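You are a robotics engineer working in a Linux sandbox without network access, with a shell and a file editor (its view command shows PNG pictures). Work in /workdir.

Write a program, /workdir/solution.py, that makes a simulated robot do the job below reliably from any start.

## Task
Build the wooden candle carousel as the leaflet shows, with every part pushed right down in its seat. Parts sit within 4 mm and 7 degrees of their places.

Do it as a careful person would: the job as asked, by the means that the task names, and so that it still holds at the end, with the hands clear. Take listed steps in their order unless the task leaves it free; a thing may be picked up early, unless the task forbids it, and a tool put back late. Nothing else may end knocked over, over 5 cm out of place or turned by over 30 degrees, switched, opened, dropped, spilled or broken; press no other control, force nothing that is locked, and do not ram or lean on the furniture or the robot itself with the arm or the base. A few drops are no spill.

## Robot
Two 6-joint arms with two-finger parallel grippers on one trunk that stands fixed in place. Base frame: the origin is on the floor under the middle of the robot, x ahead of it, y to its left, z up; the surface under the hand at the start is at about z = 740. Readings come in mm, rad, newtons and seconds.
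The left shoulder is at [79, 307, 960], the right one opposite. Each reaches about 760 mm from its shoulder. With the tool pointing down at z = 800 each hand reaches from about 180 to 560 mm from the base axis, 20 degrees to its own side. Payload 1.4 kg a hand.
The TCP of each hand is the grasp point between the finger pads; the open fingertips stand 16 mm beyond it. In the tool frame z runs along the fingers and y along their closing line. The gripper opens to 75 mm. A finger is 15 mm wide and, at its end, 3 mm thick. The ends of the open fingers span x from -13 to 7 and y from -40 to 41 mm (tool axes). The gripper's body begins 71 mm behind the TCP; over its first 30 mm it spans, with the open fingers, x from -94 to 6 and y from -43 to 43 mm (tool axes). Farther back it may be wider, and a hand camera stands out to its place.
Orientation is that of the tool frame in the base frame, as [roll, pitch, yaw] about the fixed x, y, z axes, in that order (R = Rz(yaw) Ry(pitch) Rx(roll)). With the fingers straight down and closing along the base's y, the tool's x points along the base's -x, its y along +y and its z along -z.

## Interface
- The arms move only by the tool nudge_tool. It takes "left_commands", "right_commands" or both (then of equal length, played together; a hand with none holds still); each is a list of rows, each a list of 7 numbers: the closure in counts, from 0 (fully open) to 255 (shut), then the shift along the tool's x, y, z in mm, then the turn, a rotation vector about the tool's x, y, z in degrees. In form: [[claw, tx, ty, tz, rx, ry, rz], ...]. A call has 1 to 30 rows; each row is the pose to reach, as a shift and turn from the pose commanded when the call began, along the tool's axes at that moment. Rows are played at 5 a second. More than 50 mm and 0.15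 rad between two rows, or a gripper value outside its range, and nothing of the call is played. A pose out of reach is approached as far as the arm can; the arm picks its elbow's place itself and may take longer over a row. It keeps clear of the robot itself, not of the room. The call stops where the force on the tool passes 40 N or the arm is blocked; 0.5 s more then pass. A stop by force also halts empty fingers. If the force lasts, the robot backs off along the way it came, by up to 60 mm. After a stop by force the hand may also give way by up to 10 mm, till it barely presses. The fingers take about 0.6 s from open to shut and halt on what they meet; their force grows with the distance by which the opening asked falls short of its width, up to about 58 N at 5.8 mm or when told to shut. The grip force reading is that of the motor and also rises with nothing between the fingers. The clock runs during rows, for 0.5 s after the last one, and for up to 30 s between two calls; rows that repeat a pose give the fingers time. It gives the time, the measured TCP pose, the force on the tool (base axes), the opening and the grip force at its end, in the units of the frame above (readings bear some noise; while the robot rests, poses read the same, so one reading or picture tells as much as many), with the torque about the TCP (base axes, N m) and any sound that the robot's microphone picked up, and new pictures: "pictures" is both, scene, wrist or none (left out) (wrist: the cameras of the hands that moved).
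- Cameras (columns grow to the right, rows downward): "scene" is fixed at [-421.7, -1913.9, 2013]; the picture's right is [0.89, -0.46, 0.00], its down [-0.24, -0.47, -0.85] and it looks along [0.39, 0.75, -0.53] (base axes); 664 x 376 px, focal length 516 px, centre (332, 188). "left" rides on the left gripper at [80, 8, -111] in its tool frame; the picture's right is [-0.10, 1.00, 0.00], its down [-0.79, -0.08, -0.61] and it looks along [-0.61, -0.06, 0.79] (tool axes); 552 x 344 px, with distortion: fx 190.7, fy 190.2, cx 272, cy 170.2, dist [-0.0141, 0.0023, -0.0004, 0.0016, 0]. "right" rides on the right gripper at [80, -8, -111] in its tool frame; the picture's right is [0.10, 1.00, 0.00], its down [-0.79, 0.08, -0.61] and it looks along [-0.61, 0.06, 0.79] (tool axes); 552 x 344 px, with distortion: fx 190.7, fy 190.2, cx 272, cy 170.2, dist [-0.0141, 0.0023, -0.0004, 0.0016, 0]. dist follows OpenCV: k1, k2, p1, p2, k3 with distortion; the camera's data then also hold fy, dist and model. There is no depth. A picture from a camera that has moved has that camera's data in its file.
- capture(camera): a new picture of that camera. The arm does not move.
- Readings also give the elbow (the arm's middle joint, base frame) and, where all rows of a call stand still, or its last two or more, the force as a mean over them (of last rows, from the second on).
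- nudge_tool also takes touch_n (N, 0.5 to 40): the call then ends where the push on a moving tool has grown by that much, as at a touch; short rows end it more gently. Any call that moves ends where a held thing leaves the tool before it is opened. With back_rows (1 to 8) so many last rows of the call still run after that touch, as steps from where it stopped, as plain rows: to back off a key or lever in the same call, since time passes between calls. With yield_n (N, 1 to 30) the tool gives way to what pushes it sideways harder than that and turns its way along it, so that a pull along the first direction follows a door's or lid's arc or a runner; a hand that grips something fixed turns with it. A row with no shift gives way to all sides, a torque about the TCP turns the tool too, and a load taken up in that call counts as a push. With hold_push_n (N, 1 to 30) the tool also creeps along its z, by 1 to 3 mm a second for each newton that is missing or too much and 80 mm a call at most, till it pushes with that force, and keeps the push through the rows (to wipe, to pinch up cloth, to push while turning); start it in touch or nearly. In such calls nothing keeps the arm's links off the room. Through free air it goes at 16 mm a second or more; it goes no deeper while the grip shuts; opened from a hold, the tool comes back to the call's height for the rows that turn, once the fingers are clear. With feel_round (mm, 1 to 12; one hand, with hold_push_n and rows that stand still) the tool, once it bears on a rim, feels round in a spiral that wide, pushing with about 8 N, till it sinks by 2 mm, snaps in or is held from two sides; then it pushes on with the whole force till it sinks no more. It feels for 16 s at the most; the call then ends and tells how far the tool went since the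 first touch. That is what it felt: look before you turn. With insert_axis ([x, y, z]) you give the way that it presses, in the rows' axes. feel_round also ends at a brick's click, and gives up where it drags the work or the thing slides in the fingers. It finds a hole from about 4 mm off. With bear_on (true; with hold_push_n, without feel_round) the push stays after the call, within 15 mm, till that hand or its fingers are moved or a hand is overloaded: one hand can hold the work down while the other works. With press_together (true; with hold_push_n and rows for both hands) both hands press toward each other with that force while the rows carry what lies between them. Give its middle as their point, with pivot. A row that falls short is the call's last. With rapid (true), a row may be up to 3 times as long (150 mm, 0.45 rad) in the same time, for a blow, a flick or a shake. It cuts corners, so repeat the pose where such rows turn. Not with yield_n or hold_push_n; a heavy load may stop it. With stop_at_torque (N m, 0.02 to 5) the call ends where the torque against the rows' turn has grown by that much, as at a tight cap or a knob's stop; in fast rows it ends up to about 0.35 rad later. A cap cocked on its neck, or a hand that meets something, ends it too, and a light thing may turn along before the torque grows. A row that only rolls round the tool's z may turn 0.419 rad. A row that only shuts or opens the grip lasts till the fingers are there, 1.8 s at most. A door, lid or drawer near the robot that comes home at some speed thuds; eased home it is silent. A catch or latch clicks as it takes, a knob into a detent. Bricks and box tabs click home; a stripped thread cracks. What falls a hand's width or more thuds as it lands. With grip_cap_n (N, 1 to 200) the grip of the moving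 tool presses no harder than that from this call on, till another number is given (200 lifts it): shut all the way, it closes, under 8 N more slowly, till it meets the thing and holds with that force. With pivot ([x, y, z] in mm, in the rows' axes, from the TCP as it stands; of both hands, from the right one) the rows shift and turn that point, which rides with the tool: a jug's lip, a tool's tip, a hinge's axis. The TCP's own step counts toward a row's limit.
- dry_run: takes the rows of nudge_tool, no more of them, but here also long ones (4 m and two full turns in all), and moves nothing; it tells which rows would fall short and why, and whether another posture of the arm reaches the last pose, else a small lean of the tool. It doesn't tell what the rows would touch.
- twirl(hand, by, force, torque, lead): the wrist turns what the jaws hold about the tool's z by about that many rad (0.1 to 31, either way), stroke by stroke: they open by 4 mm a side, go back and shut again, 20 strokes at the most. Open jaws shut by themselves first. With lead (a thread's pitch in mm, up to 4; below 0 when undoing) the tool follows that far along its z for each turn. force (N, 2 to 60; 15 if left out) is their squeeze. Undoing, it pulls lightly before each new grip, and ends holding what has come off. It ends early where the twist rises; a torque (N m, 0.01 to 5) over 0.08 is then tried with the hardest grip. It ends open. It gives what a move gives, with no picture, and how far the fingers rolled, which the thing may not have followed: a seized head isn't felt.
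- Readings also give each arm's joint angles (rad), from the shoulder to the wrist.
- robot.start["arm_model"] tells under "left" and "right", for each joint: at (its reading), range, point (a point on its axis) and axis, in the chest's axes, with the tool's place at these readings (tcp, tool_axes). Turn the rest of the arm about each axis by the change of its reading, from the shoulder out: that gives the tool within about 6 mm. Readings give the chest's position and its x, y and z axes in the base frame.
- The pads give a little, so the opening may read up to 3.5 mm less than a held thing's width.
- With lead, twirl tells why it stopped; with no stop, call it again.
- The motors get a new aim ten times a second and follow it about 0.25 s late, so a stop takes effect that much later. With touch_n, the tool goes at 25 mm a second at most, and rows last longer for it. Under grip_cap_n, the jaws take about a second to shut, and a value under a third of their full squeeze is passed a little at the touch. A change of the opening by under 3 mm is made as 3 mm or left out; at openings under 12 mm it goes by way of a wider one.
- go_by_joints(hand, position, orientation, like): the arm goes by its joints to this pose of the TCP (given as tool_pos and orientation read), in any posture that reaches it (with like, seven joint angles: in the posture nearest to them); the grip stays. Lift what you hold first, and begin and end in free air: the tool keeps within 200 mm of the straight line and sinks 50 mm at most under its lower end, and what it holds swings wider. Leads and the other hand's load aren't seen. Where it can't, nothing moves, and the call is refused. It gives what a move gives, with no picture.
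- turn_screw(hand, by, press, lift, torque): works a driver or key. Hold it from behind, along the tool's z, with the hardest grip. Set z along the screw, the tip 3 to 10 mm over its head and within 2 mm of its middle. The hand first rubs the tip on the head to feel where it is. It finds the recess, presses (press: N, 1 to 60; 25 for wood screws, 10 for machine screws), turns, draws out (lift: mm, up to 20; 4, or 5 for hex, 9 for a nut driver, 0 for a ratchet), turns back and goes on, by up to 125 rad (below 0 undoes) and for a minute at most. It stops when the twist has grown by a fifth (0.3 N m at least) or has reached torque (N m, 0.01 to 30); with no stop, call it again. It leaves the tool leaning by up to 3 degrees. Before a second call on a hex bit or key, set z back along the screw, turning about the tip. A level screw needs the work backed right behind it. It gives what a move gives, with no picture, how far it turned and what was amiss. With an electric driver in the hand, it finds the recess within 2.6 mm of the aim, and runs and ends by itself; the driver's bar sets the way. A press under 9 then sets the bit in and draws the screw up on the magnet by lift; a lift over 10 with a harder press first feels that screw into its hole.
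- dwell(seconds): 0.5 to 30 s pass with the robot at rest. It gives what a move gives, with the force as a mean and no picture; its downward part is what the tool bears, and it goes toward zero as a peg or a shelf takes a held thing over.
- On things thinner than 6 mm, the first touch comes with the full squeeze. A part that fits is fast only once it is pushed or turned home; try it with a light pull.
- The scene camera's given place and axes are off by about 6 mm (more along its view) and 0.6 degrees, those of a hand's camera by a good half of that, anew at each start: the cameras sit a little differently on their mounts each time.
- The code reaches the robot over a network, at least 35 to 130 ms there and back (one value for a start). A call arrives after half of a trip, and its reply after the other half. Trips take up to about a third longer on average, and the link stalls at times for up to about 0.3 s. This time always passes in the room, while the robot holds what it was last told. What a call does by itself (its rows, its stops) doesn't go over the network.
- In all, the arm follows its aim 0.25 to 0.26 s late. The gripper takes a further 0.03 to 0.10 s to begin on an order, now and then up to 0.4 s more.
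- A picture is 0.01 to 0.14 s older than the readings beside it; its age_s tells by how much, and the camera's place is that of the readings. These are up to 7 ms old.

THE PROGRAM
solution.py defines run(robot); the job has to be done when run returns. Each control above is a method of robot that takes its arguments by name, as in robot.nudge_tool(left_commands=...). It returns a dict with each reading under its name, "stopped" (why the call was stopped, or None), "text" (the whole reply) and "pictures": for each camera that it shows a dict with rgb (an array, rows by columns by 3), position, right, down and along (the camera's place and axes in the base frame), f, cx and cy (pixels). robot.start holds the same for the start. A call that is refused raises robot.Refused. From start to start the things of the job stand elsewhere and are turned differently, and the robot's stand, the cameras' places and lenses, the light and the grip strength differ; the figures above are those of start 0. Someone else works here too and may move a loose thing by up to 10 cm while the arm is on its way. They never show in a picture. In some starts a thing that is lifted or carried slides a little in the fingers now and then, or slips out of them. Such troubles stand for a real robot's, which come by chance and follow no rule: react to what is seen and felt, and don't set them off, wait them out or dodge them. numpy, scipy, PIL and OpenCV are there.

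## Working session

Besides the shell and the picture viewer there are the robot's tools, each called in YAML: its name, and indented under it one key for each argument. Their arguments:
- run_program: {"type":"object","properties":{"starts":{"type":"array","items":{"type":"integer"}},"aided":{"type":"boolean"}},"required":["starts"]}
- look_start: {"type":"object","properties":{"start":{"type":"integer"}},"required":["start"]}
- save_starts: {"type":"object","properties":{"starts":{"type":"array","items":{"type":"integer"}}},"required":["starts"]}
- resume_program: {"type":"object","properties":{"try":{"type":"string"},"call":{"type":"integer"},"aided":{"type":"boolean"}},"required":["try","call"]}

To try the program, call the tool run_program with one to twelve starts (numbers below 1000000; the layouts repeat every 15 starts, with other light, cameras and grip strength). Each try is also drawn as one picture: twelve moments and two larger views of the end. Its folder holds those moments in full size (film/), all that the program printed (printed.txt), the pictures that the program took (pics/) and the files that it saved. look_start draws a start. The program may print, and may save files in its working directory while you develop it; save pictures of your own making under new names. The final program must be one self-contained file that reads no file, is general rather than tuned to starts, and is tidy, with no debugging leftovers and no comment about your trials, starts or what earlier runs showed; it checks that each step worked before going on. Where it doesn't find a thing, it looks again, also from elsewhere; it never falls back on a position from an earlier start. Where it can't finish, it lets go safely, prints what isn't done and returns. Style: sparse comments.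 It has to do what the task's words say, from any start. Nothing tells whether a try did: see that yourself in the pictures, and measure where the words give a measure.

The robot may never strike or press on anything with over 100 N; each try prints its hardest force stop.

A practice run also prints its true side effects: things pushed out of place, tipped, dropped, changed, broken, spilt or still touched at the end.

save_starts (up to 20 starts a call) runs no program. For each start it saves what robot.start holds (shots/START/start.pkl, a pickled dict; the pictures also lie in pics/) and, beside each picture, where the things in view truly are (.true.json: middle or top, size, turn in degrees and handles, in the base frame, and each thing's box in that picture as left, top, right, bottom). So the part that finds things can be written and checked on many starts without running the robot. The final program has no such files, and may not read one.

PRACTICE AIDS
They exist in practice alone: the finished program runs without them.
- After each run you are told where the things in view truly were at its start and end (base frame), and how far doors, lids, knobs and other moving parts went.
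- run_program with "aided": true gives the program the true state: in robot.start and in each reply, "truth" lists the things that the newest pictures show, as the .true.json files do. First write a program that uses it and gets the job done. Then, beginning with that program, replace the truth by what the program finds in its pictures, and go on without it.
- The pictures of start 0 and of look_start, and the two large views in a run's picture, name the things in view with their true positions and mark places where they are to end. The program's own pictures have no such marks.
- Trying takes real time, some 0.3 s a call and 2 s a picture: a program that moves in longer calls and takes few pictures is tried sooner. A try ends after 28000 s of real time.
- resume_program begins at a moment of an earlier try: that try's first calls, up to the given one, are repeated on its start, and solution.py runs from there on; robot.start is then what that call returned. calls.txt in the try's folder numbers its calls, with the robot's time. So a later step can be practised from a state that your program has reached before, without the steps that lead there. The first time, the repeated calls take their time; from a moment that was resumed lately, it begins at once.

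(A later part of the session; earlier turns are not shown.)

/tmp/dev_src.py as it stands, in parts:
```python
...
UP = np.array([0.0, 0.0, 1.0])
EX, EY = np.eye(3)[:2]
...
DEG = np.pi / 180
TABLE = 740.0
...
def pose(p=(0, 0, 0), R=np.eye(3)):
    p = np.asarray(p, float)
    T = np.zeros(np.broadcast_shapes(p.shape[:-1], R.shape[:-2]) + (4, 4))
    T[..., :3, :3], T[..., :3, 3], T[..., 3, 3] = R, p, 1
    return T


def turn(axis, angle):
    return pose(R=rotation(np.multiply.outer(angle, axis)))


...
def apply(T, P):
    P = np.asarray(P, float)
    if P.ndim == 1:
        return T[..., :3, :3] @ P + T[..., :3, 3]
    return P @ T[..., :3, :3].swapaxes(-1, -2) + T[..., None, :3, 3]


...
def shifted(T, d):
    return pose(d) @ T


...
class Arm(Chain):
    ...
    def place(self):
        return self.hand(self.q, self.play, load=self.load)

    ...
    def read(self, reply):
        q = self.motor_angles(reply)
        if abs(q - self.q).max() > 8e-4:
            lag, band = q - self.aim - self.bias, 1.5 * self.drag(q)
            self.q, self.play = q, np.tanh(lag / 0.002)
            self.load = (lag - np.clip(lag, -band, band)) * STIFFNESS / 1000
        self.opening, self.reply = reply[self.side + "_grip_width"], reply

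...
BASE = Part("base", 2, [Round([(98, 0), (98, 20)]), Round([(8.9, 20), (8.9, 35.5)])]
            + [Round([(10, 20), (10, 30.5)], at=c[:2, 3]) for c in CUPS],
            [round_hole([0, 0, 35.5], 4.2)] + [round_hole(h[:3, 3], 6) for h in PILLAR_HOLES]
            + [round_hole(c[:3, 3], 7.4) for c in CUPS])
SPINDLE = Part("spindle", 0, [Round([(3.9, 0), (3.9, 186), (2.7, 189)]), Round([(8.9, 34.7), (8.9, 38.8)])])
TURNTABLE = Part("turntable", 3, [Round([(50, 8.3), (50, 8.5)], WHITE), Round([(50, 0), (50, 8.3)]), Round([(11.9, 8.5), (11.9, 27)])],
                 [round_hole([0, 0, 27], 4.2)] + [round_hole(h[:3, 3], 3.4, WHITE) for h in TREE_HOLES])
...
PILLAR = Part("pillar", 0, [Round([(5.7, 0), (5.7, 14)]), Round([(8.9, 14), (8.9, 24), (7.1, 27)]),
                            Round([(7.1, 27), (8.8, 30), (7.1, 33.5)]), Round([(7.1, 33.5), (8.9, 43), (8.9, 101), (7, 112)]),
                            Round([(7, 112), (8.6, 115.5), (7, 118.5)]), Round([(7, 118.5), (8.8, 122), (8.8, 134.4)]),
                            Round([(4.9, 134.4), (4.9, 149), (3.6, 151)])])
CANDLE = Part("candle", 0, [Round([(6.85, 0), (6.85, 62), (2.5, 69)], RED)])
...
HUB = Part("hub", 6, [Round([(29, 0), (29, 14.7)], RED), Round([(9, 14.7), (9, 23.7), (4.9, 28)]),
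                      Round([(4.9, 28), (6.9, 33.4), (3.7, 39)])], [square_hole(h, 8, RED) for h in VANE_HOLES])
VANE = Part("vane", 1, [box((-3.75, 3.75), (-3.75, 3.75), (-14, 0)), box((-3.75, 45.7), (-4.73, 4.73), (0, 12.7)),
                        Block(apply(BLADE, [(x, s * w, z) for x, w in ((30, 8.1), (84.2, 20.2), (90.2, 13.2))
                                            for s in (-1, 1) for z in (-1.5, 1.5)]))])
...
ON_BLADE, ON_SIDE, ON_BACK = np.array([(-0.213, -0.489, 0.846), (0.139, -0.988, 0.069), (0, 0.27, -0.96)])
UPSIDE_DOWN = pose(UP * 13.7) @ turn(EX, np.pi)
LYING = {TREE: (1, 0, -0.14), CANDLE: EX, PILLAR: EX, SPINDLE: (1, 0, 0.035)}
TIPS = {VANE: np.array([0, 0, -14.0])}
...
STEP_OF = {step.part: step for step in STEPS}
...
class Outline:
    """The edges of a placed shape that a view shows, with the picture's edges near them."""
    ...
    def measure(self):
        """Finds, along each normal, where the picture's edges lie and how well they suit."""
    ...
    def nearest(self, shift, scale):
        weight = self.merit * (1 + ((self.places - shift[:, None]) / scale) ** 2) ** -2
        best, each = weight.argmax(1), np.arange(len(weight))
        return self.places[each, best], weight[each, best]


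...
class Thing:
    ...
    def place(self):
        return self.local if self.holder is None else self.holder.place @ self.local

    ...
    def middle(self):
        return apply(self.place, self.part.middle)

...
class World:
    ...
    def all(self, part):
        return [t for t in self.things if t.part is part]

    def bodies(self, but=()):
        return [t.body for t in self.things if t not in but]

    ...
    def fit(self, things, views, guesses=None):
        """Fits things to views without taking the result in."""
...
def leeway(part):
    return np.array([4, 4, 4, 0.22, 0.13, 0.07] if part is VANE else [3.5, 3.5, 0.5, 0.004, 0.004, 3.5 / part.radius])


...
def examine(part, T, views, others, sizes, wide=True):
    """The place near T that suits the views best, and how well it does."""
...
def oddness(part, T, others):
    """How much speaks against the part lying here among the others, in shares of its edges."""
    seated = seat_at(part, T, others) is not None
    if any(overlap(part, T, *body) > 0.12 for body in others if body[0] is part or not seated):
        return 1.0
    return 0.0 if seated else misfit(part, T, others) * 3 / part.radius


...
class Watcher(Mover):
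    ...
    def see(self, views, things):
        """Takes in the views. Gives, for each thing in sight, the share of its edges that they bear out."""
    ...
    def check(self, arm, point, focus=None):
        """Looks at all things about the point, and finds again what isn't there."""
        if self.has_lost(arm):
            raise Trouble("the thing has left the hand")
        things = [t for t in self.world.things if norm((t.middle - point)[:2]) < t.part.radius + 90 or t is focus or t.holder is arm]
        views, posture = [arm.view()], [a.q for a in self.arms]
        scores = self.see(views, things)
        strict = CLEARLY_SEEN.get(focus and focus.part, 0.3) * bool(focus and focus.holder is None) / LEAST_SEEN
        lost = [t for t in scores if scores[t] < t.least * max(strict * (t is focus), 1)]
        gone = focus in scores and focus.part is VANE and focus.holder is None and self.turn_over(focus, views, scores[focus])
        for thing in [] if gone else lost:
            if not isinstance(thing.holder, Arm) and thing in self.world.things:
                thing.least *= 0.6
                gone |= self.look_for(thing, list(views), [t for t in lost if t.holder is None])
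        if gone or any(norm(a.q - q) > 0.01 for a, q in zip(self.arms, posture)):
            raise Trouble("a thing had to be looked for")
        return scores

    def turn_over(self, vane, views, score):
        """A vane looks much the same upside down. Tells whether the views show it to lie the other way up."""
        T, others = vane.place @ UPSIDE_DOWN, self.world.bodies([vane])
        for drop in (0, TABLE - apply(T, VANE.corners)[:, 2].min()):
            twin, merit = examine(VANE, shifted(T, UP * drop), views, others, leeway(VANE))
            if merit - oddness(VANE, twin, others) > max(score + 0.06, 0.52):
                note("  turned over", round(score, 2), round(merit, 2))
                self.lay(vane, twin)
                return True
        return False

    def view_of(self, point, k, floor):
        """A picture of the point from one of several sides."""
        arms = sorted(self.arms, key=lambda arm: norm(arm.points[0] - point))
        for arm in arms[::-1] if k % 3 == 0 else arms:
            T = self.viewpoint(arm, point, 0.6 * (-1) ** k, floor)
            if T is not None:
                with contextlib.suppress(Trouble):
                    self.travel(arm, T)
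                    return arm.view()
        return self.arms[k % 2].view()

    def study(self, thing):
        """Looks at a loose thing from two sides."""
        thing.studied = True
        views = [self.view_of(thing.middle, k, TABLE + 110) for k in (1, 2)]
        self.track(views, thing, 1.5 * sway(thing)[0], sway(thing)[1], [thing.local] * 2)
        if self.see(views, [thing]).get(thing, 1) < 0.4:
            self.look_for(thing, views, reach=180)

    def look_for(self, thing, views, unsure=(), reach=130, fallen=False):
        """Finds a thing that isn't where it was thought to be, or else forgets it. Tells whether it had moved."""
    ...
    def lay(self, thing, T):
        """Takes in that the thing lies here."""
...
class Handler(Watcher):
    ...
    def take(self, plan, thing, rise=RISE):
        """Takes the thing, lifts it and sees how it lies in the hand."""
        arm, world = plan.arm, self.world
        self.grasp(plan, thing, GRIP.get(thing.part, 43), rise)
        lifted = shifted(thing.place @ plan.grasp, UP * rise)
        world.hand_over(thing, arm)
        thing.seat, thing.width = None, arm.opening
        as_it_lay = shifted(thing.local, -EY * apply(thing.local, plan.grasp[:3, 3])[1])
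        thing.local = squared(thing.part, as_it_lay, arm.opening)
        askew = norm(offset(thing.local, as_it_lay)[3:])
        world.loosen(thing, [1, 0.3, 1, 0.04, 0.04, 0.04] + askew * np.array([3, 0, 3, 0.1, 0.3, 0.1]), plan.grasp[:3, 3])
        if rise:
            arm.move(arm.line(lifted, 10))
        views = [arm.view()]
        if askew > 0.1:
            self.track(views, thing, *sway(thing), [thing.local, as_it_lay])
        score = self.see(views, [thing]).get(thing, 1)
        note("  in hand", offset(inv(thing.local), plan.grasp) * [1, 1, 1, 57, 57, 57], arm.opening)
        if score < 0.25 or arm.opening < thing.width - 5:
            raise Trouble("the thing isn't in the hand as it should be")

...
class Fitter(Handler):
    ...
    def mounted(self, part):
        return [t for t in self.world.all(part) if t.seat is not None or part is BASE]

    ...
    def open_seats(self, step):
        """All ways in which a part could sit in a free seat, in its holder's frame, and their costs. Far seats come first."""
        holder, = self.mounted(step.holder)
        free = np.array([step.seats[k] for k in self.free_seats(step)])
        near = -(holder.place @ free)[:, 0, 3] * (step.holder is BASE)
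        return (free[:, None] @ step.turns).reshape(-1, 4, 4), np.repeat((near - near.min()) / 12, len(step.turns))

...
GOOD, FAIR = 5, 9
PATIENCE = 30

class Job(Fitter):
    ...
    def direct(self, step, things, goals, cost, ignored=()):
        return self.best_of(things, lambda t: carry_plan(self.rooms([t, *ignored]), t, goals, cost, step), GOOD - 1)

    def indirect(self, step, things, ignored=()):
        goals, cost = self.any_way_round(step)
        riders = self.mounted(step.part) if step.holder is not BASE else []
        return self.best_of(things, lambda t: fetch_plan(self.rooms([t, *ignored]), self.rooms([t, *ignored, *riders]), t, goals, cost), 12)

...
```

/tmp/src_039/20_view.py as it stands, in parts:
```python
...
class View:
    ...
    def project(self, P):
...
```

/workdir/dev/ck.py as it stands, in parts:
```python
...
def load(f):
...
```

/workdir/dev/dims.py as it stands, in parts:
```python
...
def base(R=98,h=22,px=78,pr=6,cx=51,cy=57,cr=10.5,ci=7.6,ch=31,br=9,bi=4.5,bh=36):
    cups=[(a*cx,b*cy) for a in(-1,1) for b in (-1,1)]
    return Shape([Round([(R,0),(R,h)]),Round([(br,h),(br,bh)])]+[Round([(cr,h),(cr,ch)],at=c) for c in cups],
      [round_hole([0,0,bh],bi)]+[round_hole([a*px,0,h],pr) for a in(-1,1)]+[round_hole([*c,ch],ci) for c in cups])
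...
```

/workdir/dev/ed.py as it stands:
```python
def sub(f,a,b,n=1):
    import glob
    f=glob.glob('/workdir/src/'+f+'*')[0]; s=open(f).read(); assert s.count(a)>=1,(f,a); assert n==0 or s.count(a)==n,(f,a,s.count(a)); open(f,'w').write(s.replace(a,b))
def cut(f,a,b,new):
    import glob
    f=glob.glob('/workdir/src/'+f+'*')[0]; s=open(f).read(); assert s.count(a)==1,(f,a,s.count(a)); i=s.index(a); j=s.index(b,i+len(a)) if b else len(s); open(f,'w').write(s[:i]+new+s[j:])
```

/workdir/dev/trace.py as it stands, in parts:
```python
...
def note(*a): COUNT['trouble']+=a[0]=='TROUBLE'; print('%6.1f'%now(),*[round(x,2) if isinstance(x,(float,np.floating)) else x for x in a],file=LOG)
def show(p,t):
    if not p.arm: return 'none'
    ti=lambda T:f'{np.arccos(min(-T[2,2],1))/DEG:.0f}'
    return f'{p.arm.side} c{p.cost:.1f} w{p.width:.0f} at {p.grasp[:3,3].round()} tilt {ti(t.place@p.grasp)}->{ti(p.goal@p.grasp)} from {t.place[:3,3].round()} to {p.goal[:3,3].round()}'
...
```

View /workdir/v/a.png

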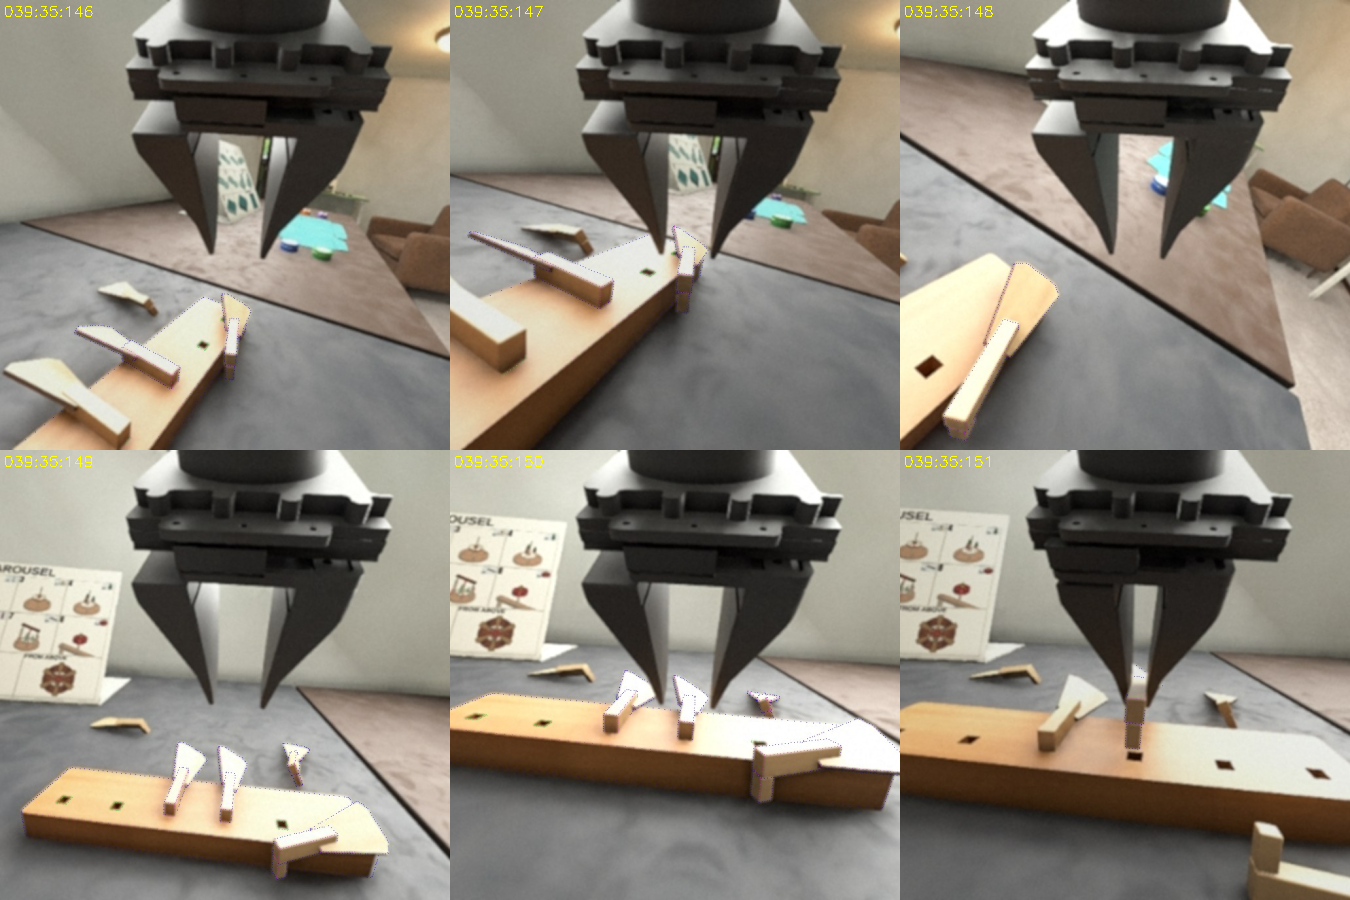

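```bash
cd /workdir && export OMP_NUM_THREADS=1 OPENBLAS_NUM_THREADS=1 && grep -n UPSIDE_DOWN src/*.py dev/*.py | cut -c1-100; cat > /tmp/e3.py <<'EOF'
exec(open('/workdir/dev/ed.py').read())
sub('15','''UPSIDE_DOWN = pose(UP * 13.7) @ turn(EX, np.pi)
''','''REVERSED = {part: pose(UP * z) @ turn(EX, np.pi)
            for part, z in ((VANE, 13.7), (HUB, 14.7), (TURNTABLE, 8.5), (PILLAR, 150), (CANDLE, 65), (SPINDLE, 189))}
''')
cut('66','    def turn_over(','    def view_of(','''    def turn_over(self, thing, views, score):
        """Some parts look much the same when reversed. Tells whether the views show the thing to lie the other way round."""
        part, others = thing.part, self.world.bodies([thing])
        if thing.holder is None and part in REVERSED and (part is VANE or thing.lies):
            T = thing.place @ REVERSED[part]
            for drop in (0, TABLE - apply(T, part.corners)[:, 2].min()):
                twin, merit = examine(part, shifted(T, UP * drop), views, others, leeway(part))
                #D if part is not VANE: note("  twin", round(score, 2), round(merit, 2))
                if merit - oddness(part, twin, others) > max(score + 0.06, 0.52):
                    #D note("  turned over", round(score, 2), round(merit, 2))
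                    self.lay(thing, twin)
                    return True
        return False

''')
sub('66','''focus in scores and focus.part is VANE and focus.holder is None and self.turn_over''','''focus in scores and self.turn_over''')
sub('66','''        if self.see(views, [thing]).get(thing, 1) < 0.4:
            self.look_for(thing, views, reach=180)
''','''        score = self.see(views, [thing]).get(thing, 1)
        if not self.turn_over(thing, views, score) and score < 0.4:
            self.look_for(thing, views, reach=180)
''')
sub('80','PATIENCE = 30','PATIENCE = 44')
EOF
python3 /tmp/e3.py; cat > /tmp/t_tw.py <<'EOF'
exec(open('/workdir/dev/ck.py').read().split("if __name__")[0])
for n in (233,234,235,238,239,240,241,242,244,246):
    j=load(f'/workdir/runs/039_start33/v{n:04d}.pkl'); h=j.world.all(HUB)[0]
    s=j.see([j.v],[h]).get(h,1); print(n,h.place[:3,2].round(2),j.turn_over(h,[j.v],s),h.place[:3,2].round(2),h.middle.round())
j=load('/workdir/runs/039_start33/v0241.pkl'); h=j.world.all(HUB)[0]; j.turn_over(h,[j.v],.47); step=STEP_OF[HUB]; base,=j.mounted(BASE)
seats,cost=j.open_seats(step); print(show(*j.direct(step,[h],base.place@seats,cost))); p,_=j.indirect(step,[h]); print(show(p,h),p.lying[:3,2])
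EOF
python3 /tmp/t_tw.py | grep -v see# | cat
```

```text
src/15_parts.py:65:UPSIDE_DOWN = pose(UP * 13.7) @ turn(EX, np.pi)
src/66_look.py:131:        T, others = vane.place @ UPSIDE_DOWN, self.world.bodies([vane])
   0.0   twin 0.11 0.15
   0.0   twin 0.11 0.15
   0.0   twin 0.7 0.43
   0.0   twin 0.7 0.41
   0.0   twin 0.77 0.4
   0.0   twin 0.77 0.4
   0.0   twin 0.69 0.36
   0.0   twin 0.69 0.37
   0.0   twin 0.41 0.43
   0.0   twin 0.41 0.43
   0.0   twin 0.48 0.34
   0.0   twin 0.48 0.33
   0.0   twin 0.47 0.43
   0.0   twin 0.47 0.43
   0.0   twin 0.44 0.43
   0.0   twin 0.44 0.42
   0.0   twin 0.33 0.46
   0.0   twin 0.33 0.45
   0.0   twin 0.42 0.39
   0.0   twin 0.42 0.39
   0.0   twin 0.47 0.42
   0.0   twin 0.47 0.43
233 [-0.1  0.6 -0.8] False [-0.1  0.6 -0.8] [747. 234. 757.]
234 [ 0.8 -0.5  0. ] False [ 0.8 -0.5  0. ] [745. 219. 768.]
235 [ 0.9 -0.5  0. ] False [ 0.9 -0.5  0. ] [744. 218. 768.]
238 [-0. -1. -0.] False [-0. -1. -0.] [314.  51. 769.]
239 [ 0. -1. -0.] False [ 0. -1. -0.] [314.  51. 768.]
240 [ 0. -1. -0.] False [ 0. -1. -0.] [315.  50. 768.]
241 [ 0. -1. -0.] False [ 0. -1. -0.] [314.  50. 769.]
242 [ 0. -1. -0.] False [ 0. -1. -0.] [314.  50. 769.]
244 [ 0. -1. -0.] False [ 0. -1. -0.] [314.  51. 769.]
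246 [ 0. -1. -0.] False [ 0. -1. -0.] [314.  51. 769.]
left c2.5 w18 at [11.  0. 28.] tilt 17->75 from [314.  70. 769.] to [468. -98. 912.]
right c4.7 w18 at [ 8.  2. 33.] tilt 54->38 from [314.  70. 769.] to [ 547. -390.  740.] [0. 0. 1.]
```

```bash
cd /workdir && export OMP_NUM_THREADS=1 OPENBLAS_NUM_THREADS=1 && cat > /tmp/e4.py <<'EOF'
exec(open('/workdir/dev/ed.py').read())
cut('66','    def turn_over(','    def view_of(','''    def turn_over(self, thing, views, score):
        """Some parts look much the same when reversed. Tells whether the views show the thing to lie the other way round."""
        part, others = thing.part, self.world.bodies([thing])
        if thing.holder is not None or part not in REVERSED or not (part is VANE or thing.lies):
            return False
        T = thing.place @ REVERSED[part]
        if part is HUB:
            guesses = T @ turn(UP, np.arange(0, 60, 7.5) * DEG)
        else:
            guesses = T, shifted(T, UP * (TABLE - apply(T, part.corners)[:, 2].min()))
        fits = [examine(part, guess, views, others, leeway(part)) for guess in guesses]
        merit, twin = max(((share - oddness(part, T, others), T) for T, share in fits), key=lambda fit: fit[0])
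        #D if part is not VANE or merit > max(score + 0.06, 0.52): note("  twin", part.name, round(score, 2), round(merit, 2))
        if merit > max(score + 0.06, 0.52):
            self.lay(thing, twin)
            return True
        return False

''')
EOF
python3 /tmp/e4.py; python3 /tmp/t_tw.py | grep -v see# | cat
```

```text
   0.0   twin hub 0.11 -0.04
   0.0   twin hub 0.7 0.58
   0.0   twin hub 0.77 0.41
   0.0   twin hub 0.69 0.39
   0.0   twin hub 0.41 0.44
   0.0   twin hub 0.54 0.42
   0.0   twin hub 0.47 0.45
   0.0   twin hub 0.44 0.44
   0.0   twin hub 0.38 0.46
   0.0   twin hub 0.42 0.42
   0.0   twin hub 0.47 0.46
233 [-0.1  0.6 -0.8] False [-0.1  0.6 -0.8] [747. 234. 757.]
234 [ 0.8 -0.5  0. ] False [ 0.8 -0.5  0. ] [745. 219. 768.]
235 [ 0.9 -0.5  0. ] False [ 0.9 -0.5  0. ] [744. 218. 768.]
238 [-0. -1. -0.] False [-0. -1. -0.] [314.  51. 769.]
239 [ 0. -1. -0.] False [ 0. -1. -0.] [314.  51. 768.]
240 [ 0. -1. -0.] False [ 0. -1. -0.] [315.  50. 769.]
241 [ 0. -1. -0.] False [ 0. -1. -0.] [314.  50. 769.]
242 [ 0. -1. -0.] False [ 0. -1. -0.] [314.  50. 769.]
244 [ 0. -1. -0.] False [ 0. -1. -0.] [311.  52. 771.]
246 [ 0. -1. -0.] False [ 0. -1. -0.] [314.  51. 769.]
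left c2.5 w18 at [11.  0. 28.] tilt 17->75 from [314.  70. 769.] to [468. -98. 912.]
right c4.4 w18 at [ 8.  2. 33.] tilt 54->38 from [314.  70. 769.] to [ 598. -282.  740.] [0. 0. 1.]
```

```bash
cd /workdir && export OMP_NUM_THREADS=1 OPENBLAS_NUM_THREADS=1 && cat > /tmp/t_tw2.py <<'EOF'
exec(open('/workdir/dev/ck.py').read().split("if __name__")[0])
ims=[]
for n in (238,240,241):
    j=load(f'/workdir/runs/039_start33/v{n:04d}.pkl'); h=j.world.all(HUB)[0]; others=j.world.bodies([h]); v=j.v
    s=j.see([j.v],[h]).get(h,1)
    fits=[examine(HUB,g,[v],others,leeway(HUB)) for g in h.place@REVERSED[HUB]@turn(UP,np.arange(0,60,7.5)*DEG)]
    print([round(f[1],2) for f in fits]); T=max(fits,key=lambda f:f[1])[0]
    o=Outline(v,HUB,T,others); o.measure(); _,w=o.nearest(np.zeros(len(o.P)),.9)
    c=v.project(apply(T,HUB.middle)[None])[0].astype(int); im=cv2.resize(v.rgb[max(c[1]-40,0):c[1]+40,c[0]-40:c[0]+40,::-1],None,fx=6,fy=6,interpolation=cv2.INTER_CUBIC)
    for p,k,ww in zip(o.uv,o.kind,w): cv2.circle(im,tuple(((p-[c[0]-40,max(c[1]-40,0)]+.5)*6).astype(int)),2,(0,255,0) if ww>.4 else (255,0,0) if k==2 else (0,255,255),-1)
    ims.append(cv2.resize(im,(480,480)))
cv2.imwrite('/workdir/v/a.png',np.hstack(ims))
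EOF
python3 /tmp/t_tw2.py | grep -v see# | cat; grep -n "def classify\|def colour" -A22 src/20_view.py | head -60
```

```text
[np.float64(0.37), np.float64(0.39), np.float64(0.37), np.float64(0.38), np.float64(0.37), np.float64(0.39), np.float64(0.35), np.float64(0.38)]
[np.float64(0.36), np.float64(0.32), np.float64(0.34), np.float64(0.33), np.float64(0.36), np.float64(0.4), np.float64(0.43), np.float64(0.37)]
[np.float64(0.43), np.float64(0.45), np.float64(0.45), np.float64(0.44), np.float64(0.43), np.float64(0.45), np.float64(0.43), np.float64(0.43)]
105:    def colours(self):
106-        """How much each pixel looks like wood, red, green, white and bare table."""
107-        image = cv2.GaussianBlur(self.rgb.astype(np.float32), (0, 0), 0.7)
108-        uv = np.stack(np.meshgrid(np.arange(4, image.shape[1], 8), np.arange(4, image.shape[0], 8)), -1)
109-        ground, seen = self.on_plane(uv.reshape(-1, 2), TABLE), sample(image, uv)
110-        plain = (abs(ground[:, 0] - 430) < 330) & ~hides(self.hand_bodies(), self.eye, ground, 3)
111-        plain = plain.reshape(uv.shape[:2]) & (np.ptp(seen / self.chain.cast, axis=2) < 0.09 * (seen.mean(2) + 10))
112-        table = np.clip(np.median(seen[plain], 0), 30, 170) if plain.sum() > 20 else 90 * self.chain.cast
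113-        level = shine = seen.mean(2) / table.mean()
114-        for limit in (9, 1.35, 1.2, 1.15, 1.15):
115-            weight = (plain & (level < limit * shine)).astype(np.float32)
116-            shine = ((cv2.GaussianBlur(level * weight, (0, 0), 5) + 0.01) / (cv2.GaussianBlur(weight, (0, 0), 5) + 0.01))
117-        r, g, b = np.moveaxis((image + 6) / (table + 6), -1, 0)
118-        light = (r + g + b) / 3
119-        red = ramp((r - 2 * g + b) / light, 0.25, 0.6) * ramp((r - g) / light, 0.25, 0.5)
120-        green = ramp((g - np.maximum(r, b)) / light, 0.06, 0.2)
121-        bright = ramp(light / cv2.resize(np.clip(shine, 0.9, 1.9), light.shape[::-1]), 1.35, 1.7)
122-        bright = np.maximum(bright, ramp(image.min(2), 215, 245))
123-        warm = ramp((r - b) / light, 0.1, 0.26)
124-        wood = np.maximum(warm * (1 - red) * (1 - green) * ramp((g - b) / light, -0.02, 0.06), bright * 0.8)
125-        white = bright * (1 - ramp((r - b) / light, 0.2, 0.4))
126-        bare = (1 - ramp(np.maximum(abs(r - b), abs(g - (r + b) / 2)) / light, 0.08, 0.22)) * (1 - bright)
127-        return (np.dstack([wood, red, green, white, bare]) * 255).astype(np.uint8)
--
136:def colour_cast(views):
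137-    """The colour of the table in front of the robot, at a brightness of 1."""
138-    P = np.stack(np.meshgrid(np.arange(220, 660, 20), np.arange(-300, 320, 20), TABLE), -1).reshape(-1, 3)
139-    seen = np.concatenate([sample(view.rgb, view.project(P))[view.sight(P) > 0] for view in views]) + 1.0
140-    tints = seen / seen.mean(1, keepdims=True)
141-    off = norm(tints - np.median(tints, 0))
142-    return tints[off < np.median(off)].mean(0)
```

View /workdir/v/a.png

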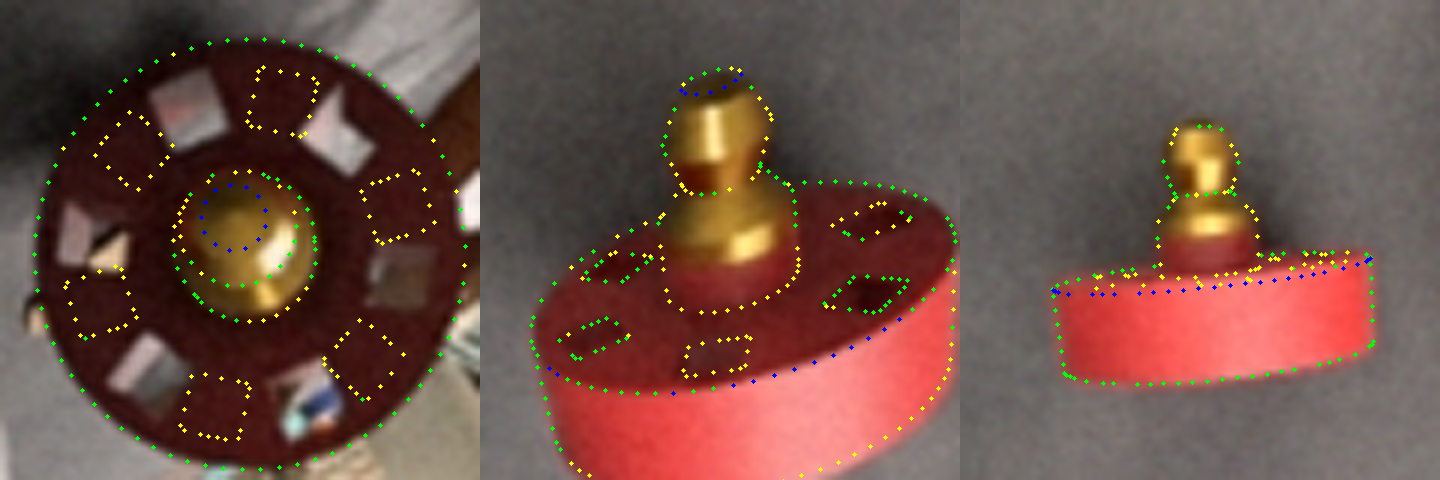

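```bash
cd /workdir && wc -l src/*.py && cat src/66_look.py
```

```text
    96 src/00_head.py
   181 src/05_shape.py
   126 src/10_arm.py
   178 src/12_motion.py
    97 src/15_parts.py
   142 src/20_view.py
    99 src/30_calib.py
   133 src/35_fit.py
   171 src/40_world.py
   158 src/45_room.py
   190 src/50_grasps.py
   149 src/55_plan.py
    30 src/60_survey.py
   249 src/62_find.py
   129 src/64_move.py
   241 src/66_look.py
   222 src/70_handle.py
   281 src/75_seat.py
   227 src/80_job.py
  3099 total


# ---------------------------------------------------------------- keeping things in sight

IN_HAND = np.array([2.5, 0.5, 2.5, 0.05, 0.15, 0.05])
SWAY = {HUB: (3, 3, 1, 0.025, 0.025, 0.08), TURNTABLE: (0.8, 0.8, 0.7, 0.02, 0.02, 0.08), CROSSBAR: (3, 3, 0.5, 0.01, 0.01, 0.02),
        SPINDLE: (0, 0, 0, 0.012, 0.012, 0), PILLAR: (0, 0, 0, 0.015, 0.015, 0), VANE: (0.5, 0.5, 0.5, 0.02, 0.02, 0.04)}
MOST_LEAN = {SPINDLE: 0.021, PILLAR: 0.03}
CLEARLY_SEEN = {VANE: 0.48, CROSSBAR: 0.48, HUB: 0.45}


def sway(thing):
    """How far a thing may shift and turn unnoticed in its holder, and about which of its points."""
    part = thing.part
    if isinstance(thing.holder, Arm):
        return IN_HAND, inv(thing.local)[:3, 3]
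    if thing.holder is None:
        return (np.array([4, 4, 2.5, 0.15, 0.15, 0.07]) if part is VANE else leeway(part) * [1, 1, 1, 1, 1, part.turns or thing.lies]), part.middle
    return np.array(SWAY.get(part, (0.5, 0.5, 0.5, 0.02, 0.02, 0))), None


def is_between_pads(thing):
    pads = np.array([(x, 0, z) for x in (-10, -3, 4) for z in range(-16, 17, 4)])
    return thing.part.distance(apply(inv(thing.local), pads)).min() < 1


def is_alike(part, A, B):
    """Whether the part fills much the same room at both places."""
    return part.distance(apply(inv(A) @ B, part.corners)).max() < 3.5


class Watcher(Mover):
    """Keeps the world in step with the pictures."""

    def rate(self, views, things):
        """The share of the things' edges that the views bear out, how many they show, and the fit."""
        _, seen, fit = self.world.fit(things, views)
        return agreement(seen.reshape(1, -1, 2))[0] * EASE.get(things[0].part, 1), seen[..., 0].sum(), fit

    def track(self, views, thing, spread, about, starts):
        """Searches about these places in its holder for one that suits the thing and its riders better."""
        world, arm = self.world, views[-1].chain
        group = [thing] + [t for t in world.things if t.holder is thing and thing.part not in WHEELS][:6]
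        best = self.rate(views, group)[0] + 0.03, thing.local, world.P.copy()
        world.loosen(thing, spread, about)
        for start in starts:
            thing.local = start
            J = np.kron(np.eye(2), arm.place[:3, :3]) @ world.relative(thing, arm)[1]
            doubt = J @ world.P @ J.T + np.diag(PICTURE_AGE[:6] ** 2)
            T = search([t.body for t in group], views, world.bodies(group), doubt, solids=None if thing.holder else [])
            leap, far = offset(T, thing.place), ramp(norm(apply(T, thing.part.middle) - thing.middle), 6, 25)
            own_share = moved(start, world.P[thing.columns] @ J.T @ np.linalg.solve(doubt, leap))
            thing.local = start @ inv(thing.place) @ T if thing.seat is None else own_share
            score = self.rate(views, group)[0]
            if score > 0.2 + 0.25 * far and (not isinstance(thing.holder, Arm) or is_between_pads(thing)):
                merit = score - min(0.002 * leap @ np.linalg.solve(doubt, leap), 0.1)
                best = max(best, (merit, thing.local, world.P), key=lambda b: b[0])
        _, thing.local, world.P = best

    def follow_turn(self, views, wheel):
        """Finds how far the turntable or the hub has turned, by its holes and its riders. Tells whether it has."""
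        group = [t for t in self.world.things if t.rides_on(wheel)]
        others, best = self.world.bodies(group), (0, 0)
        for middle in 0.26 * np.array([0, 1, -1, 2, -2, 3, -3, 4, -4]):
            T, angles = wheel.place @ turn(UP, middle), middle + np.linspace(-0.12, 0.12, 13)
            placed = [(t.part, T @ inv(wheel.place) @ t.place) for t in group]
            outlines = [Outline(view, *body, others + placed[:k] + placed[k + 1:], 1.5 if group[k] is wheel else 4, group[k] is wheel)
                        for view in views for k, body in enumerate(placed)]
            count = sum(len(o.P) for o in outlines)
            merit = likeness([o for o in outlines if len(o.P)], T, wheel.place @ turn(UP, angles), 0.7) * count / (count + 10)
            merit -= 0.1 * abs(angles) + 0.06 * ramp(abs(angles), 0.02, 0.1)
            if merit.max() > max(best[0], 0.3 if middle else 0.15):
                best = merit.max(), angles[merit.argmax()]
            if best[0] > 0.55:
                break
        #D if abs(best[1]) > 0.05: note("    turned", wheel.part.name, best[1] / DEG, best[0])
        if abs(best[1]) > 0.03:
            wheel.local = wheel.local @ turn(UP, best[1])
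            self.world.loosen(wheel, [0.3, 0.3, 0.3, 0.005, 0.005, 0.05])
            return True

    def see(self, views, things):
        """Takes in the views. Gives, for each thing in sight, the share of its edges that they bear out."""
        scores = {}
        for thing in sorted(things, key=lambda t: (len(t.holders), -t.part.radius)):
            spread, about = sway(thing)
            restless = thing.seat is not None and thing.part in (*WHEELS, SPINDLE, CROSSBAR, PILLAR)
            self.world.loosen(thing, spread * (0.3 if restless and thing.part is not PILLAR else 0.1), about)
            score, shown, fit = self.rate(views, [thing])
            if shown < 25 or any(scores.get(h, 1) < h.least for h in thing.holders):
                continue
            held = isinstance(thing.holder, Arm)
            for wider, limit in ((1, 1 if held else 0.5 + 0.15 * restless), (3, 0.4 * (held or restless) + 0.3 * (thing.holder is None))):
                if score < limit:
                    self.track(views, thing, spread * wider, about, [thing.local])
                    score, shown, fit = self.rate(views, [thing])
            if score > 0.25:
                self.world.update(*fit)
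                if thing.holder is None:
                    self.world.ground(thing)
                if restless and thing.part in MOST_LEAN:
                    self.world.confine(thing, MOST_LEAN[thing.part])
                if restless and thing.part in WHEELS and self.follow_turn(views, thing):
                    score, shown, fit = self.rate(views, [thing])
                    self.world.update(*fit)
            if score > 0.25 or shown > 40:
                scores[thing] = score
        #D self.seen(views, scores)
        return scores

    def check(self, arm, point, focus=None):
        """Looks at all things about the point, and finds again what isn't there."""
        if self.has_lost(arm):
            raise Trouble("the thing has left the hand")
        things = [t for t in self.world.things if norm((t.middle - point)[:2]) < t.part.radius + 90 or t is focus or t.holder is arm]
        views, posture = [arm.view()], [a.q for a in self.arms]
        scores = self.see(views, things)
        strict = CLEARLY_SEEN.get(focus and focus.part, 0.3) * bool(focus and focus.holder is None) / LEAST_SEEN
        lost = [t for t in scores if scores[t] < t.least * max(strict * (t is focus), 1)]
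        gone = focus in scores and self.turn_over(focus, views, scores[focus])
        for thing in [] if gone else lost:
            if not isinstance(thing.holder, Arm) and thing in self.world.things:
                thing.least *= 0.6
                gone |= self.look_for(thing, list(views), [t for t in lost if t.holder is None])
        if gone or any(norm(a.q - q) > 0.01 for a, q in zip(self.arms, posture)):
            raise Trouble("a thing had to be looked for")
        return scores

    def turn_over(self, thing, views, score):
        """Some parts look much the same when reversed. Tells whether the views show the thing to lie the other way round."""
        part, others = thing.part, self.world.bodies([thing])
        if thing.holder is not None or part not in REVERSED or not (part is VANE or thing.lies):
            return False
        T = thing.place @ REVERSED[part]
        if part is HUB:
            guesses = T @ turn(UP, np.arange(0, 60, 7.5) * DEG)
        else:
            guesses = T, shifted(T, UP * (TABLE - apply(T, part.corners)[:, 2].min()))
        fits = [examine(part, guess, views, others, leeway(part)) for guess in guesses]
        merit, twin = max(((share - oddness(part, T, others), T) for T, share in fits), key=lambda fit: fit[0])
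        #D if part is not VANE or merit > max(score + 0.06, 0.52): note("  twin", part.name, round(score, 2), round(merit, 2))
        if merit > max(score + 0.06, 0.52):
            self.lay(thing, twin)
            return True
        return False

    def view_of(self, point, k, floor):
        """A picture of the point from one of several sides."""
        arms = sorted(self.arms, key=lambda arm: norm(arm.points[0] - point))
        for arm in arms[::-1] if k % 3 == 0 else arms:
            T = self.viewpoint(arm, point, 0.6 * (-1) ** k, floor)
            if T is not None:
                with contextlib.suppress(Trouble):
                    self.travel(arm, T)
                    return arm.view()
        return self.arms[k % 2].view()

    def study(self, thing):
        """Looks at a loose thing from two sides."""
        thing.studied = True
        views = [self.view_of(thing.middle, k, TABLE + 110) for k in (1, 2)]
        self.track(views, thing, 1.5 * sway(thing)[0], sway(thing)[1], [thing.local] * 2)
        score = self.see(views, [thing]).get(thing, 1)
        if not self.turn_over(thing, views, score) and score < 0.4:
            self.look_for(thing, views, reach=180)

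    def look_for(self, thing, views, unsure=(), reach=130, fallen=False):
        """Finds a thing that isn't where it was thought to be, or else forgets it. Tells whether it had moved."""
        world, part, centre = self.world, thing.part, thing.middle
        group = [t for t in world.things if t.rides_on(thing)]
        floor = max(apply(t.place, t.part.corners)[:, 2].max() for t in group) + 50
        shown = []
        #D note("look for", part.name, centre)
        for k, enough in enumerate((0.58, 0.52, 0.45, 0.38)):
            if k:
                views.append(self.view_of(centre, k, max(floor, TABLE + 110)))
                scores = {} if fallen else self.see(views[-1:], thing.holders + [thing])
                for holder in thing.holders:
                    if scores.get(holder, 1) < holder.least:
                        return self.look_for(holder, views, unsure)
                shown += [scores[t] for t in scores if t is thing]
                if scores.get(thing, 0) > enough - 0.15 * bool(thing.holder):
                    return False
            if views and (thing.holder is None or k > 1):
                known = world.bodies(group + list(unsure))
                relief = Relief(views, centre[:2] - reach - part.radius, centre[:2] + reach + part.radius)
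                for body in known:
                    relief.erase(*body)
                for T, score in find(relief, part, 1, known, centre, reach):
                    #D note("  found", k, round(score, 2), apply(T, part.middle))
                    if score > 0.38 and thing.holder is None and is_alike(part, T, thing.place):
                        return False
                    if score > enough:
                        if len(group) > 1 and T[:3, 0] @ thing.place[:3, 0] < 0:
                            T = T @ turn(UP, np.pi)
                        self.lay(thing, T)
                        self.see(views[-1:], group)
                        return True
        if thing.seat is not None and max(shown, default=1) > 0.17:
            return False
        #D note("  forgotten")
        world.things = [t for t in world.things if t not in group]
        return True

    def lay(self, thing, T):
        """Takes in that the thing lies here."""
        world, k = self.world, seat_at(thing.part, T, self.world.bodies())
        thing.seat, thing.holder, thing.local, thing.least = None, None, T, LEAST_SEEN
        world.put(thing, T, sway(thing)[0] * [1, 1, 0.6, 0.5, 0.5, 1])
        if k is not None:
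            holder, step = world.things[k], STEP_OF[thing.part]
            world.put(thing, inv(holder.place) @ T, SEATED * [1, 1, 1, 1, 1, bool(thing.part.turns)], holder)
            if holder.part is step.holder:
                thing.seat = int(np.argmin([norm((seat - thing.local)[:3, 3]) for seat in step.seats]))
        if len(world.clutter):
            near = cKDTree(apply(T, coarse(thing.part, 4))[:, :2]).query(world.clutter[:, :2], distance_upper_bound=15)[0] < 15
            world.clutter = world.clutter[~near | (world.clutter[:, 2] > TABLE + 45)]

    def take_stock(self, views):
        """Adds the parts of the kit that aren't yet known, and all else on the table as clutter."""
        world = self.world
        for part, T, _ in find_kit(views, world.bodies(), {p: count - len(world.all(p)) for p, count in KIT.items()}):
            self.lay(world.add(part, T), T)
        world.clutter = find_clutter(views, world.bodies())
        across = [t.middle[1] for t in world.things] + list(world.span)
        world.span = max(min(across), -620), min(max(across), 620)

    def search_table(self):
        """Looks over the whole table once more, from other places."""
        views = []
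        for arm in self.arms:
            poses = moved(survey_poses(arm), RANDOM.normal(size=(len(SURVEY), 6)) * [20, 20, 5, 0.05, 0.05, 0.15])
            Q, slack = arm.solve(poses)
            for T in poses[(slack > 0.05) & (Room(self.world, arm, spacing=5).gaps(Q, arm.opening, self.held(arm)) > 15)]:
                with contextlib.suppress(Trouble):
                    self.travel(arm, T)
                    views.append(arm.view())
        for thing in self.world.things[::-1]:
            if thing.holder is None and examine(*thing.body, views, self.world.bodies([thing]), leeway(thing.part))[1] < 0.25:
                self.world.things = [t for t in self.world.things if not t.rides_on(thing)]
        self.take_stock(views)
```

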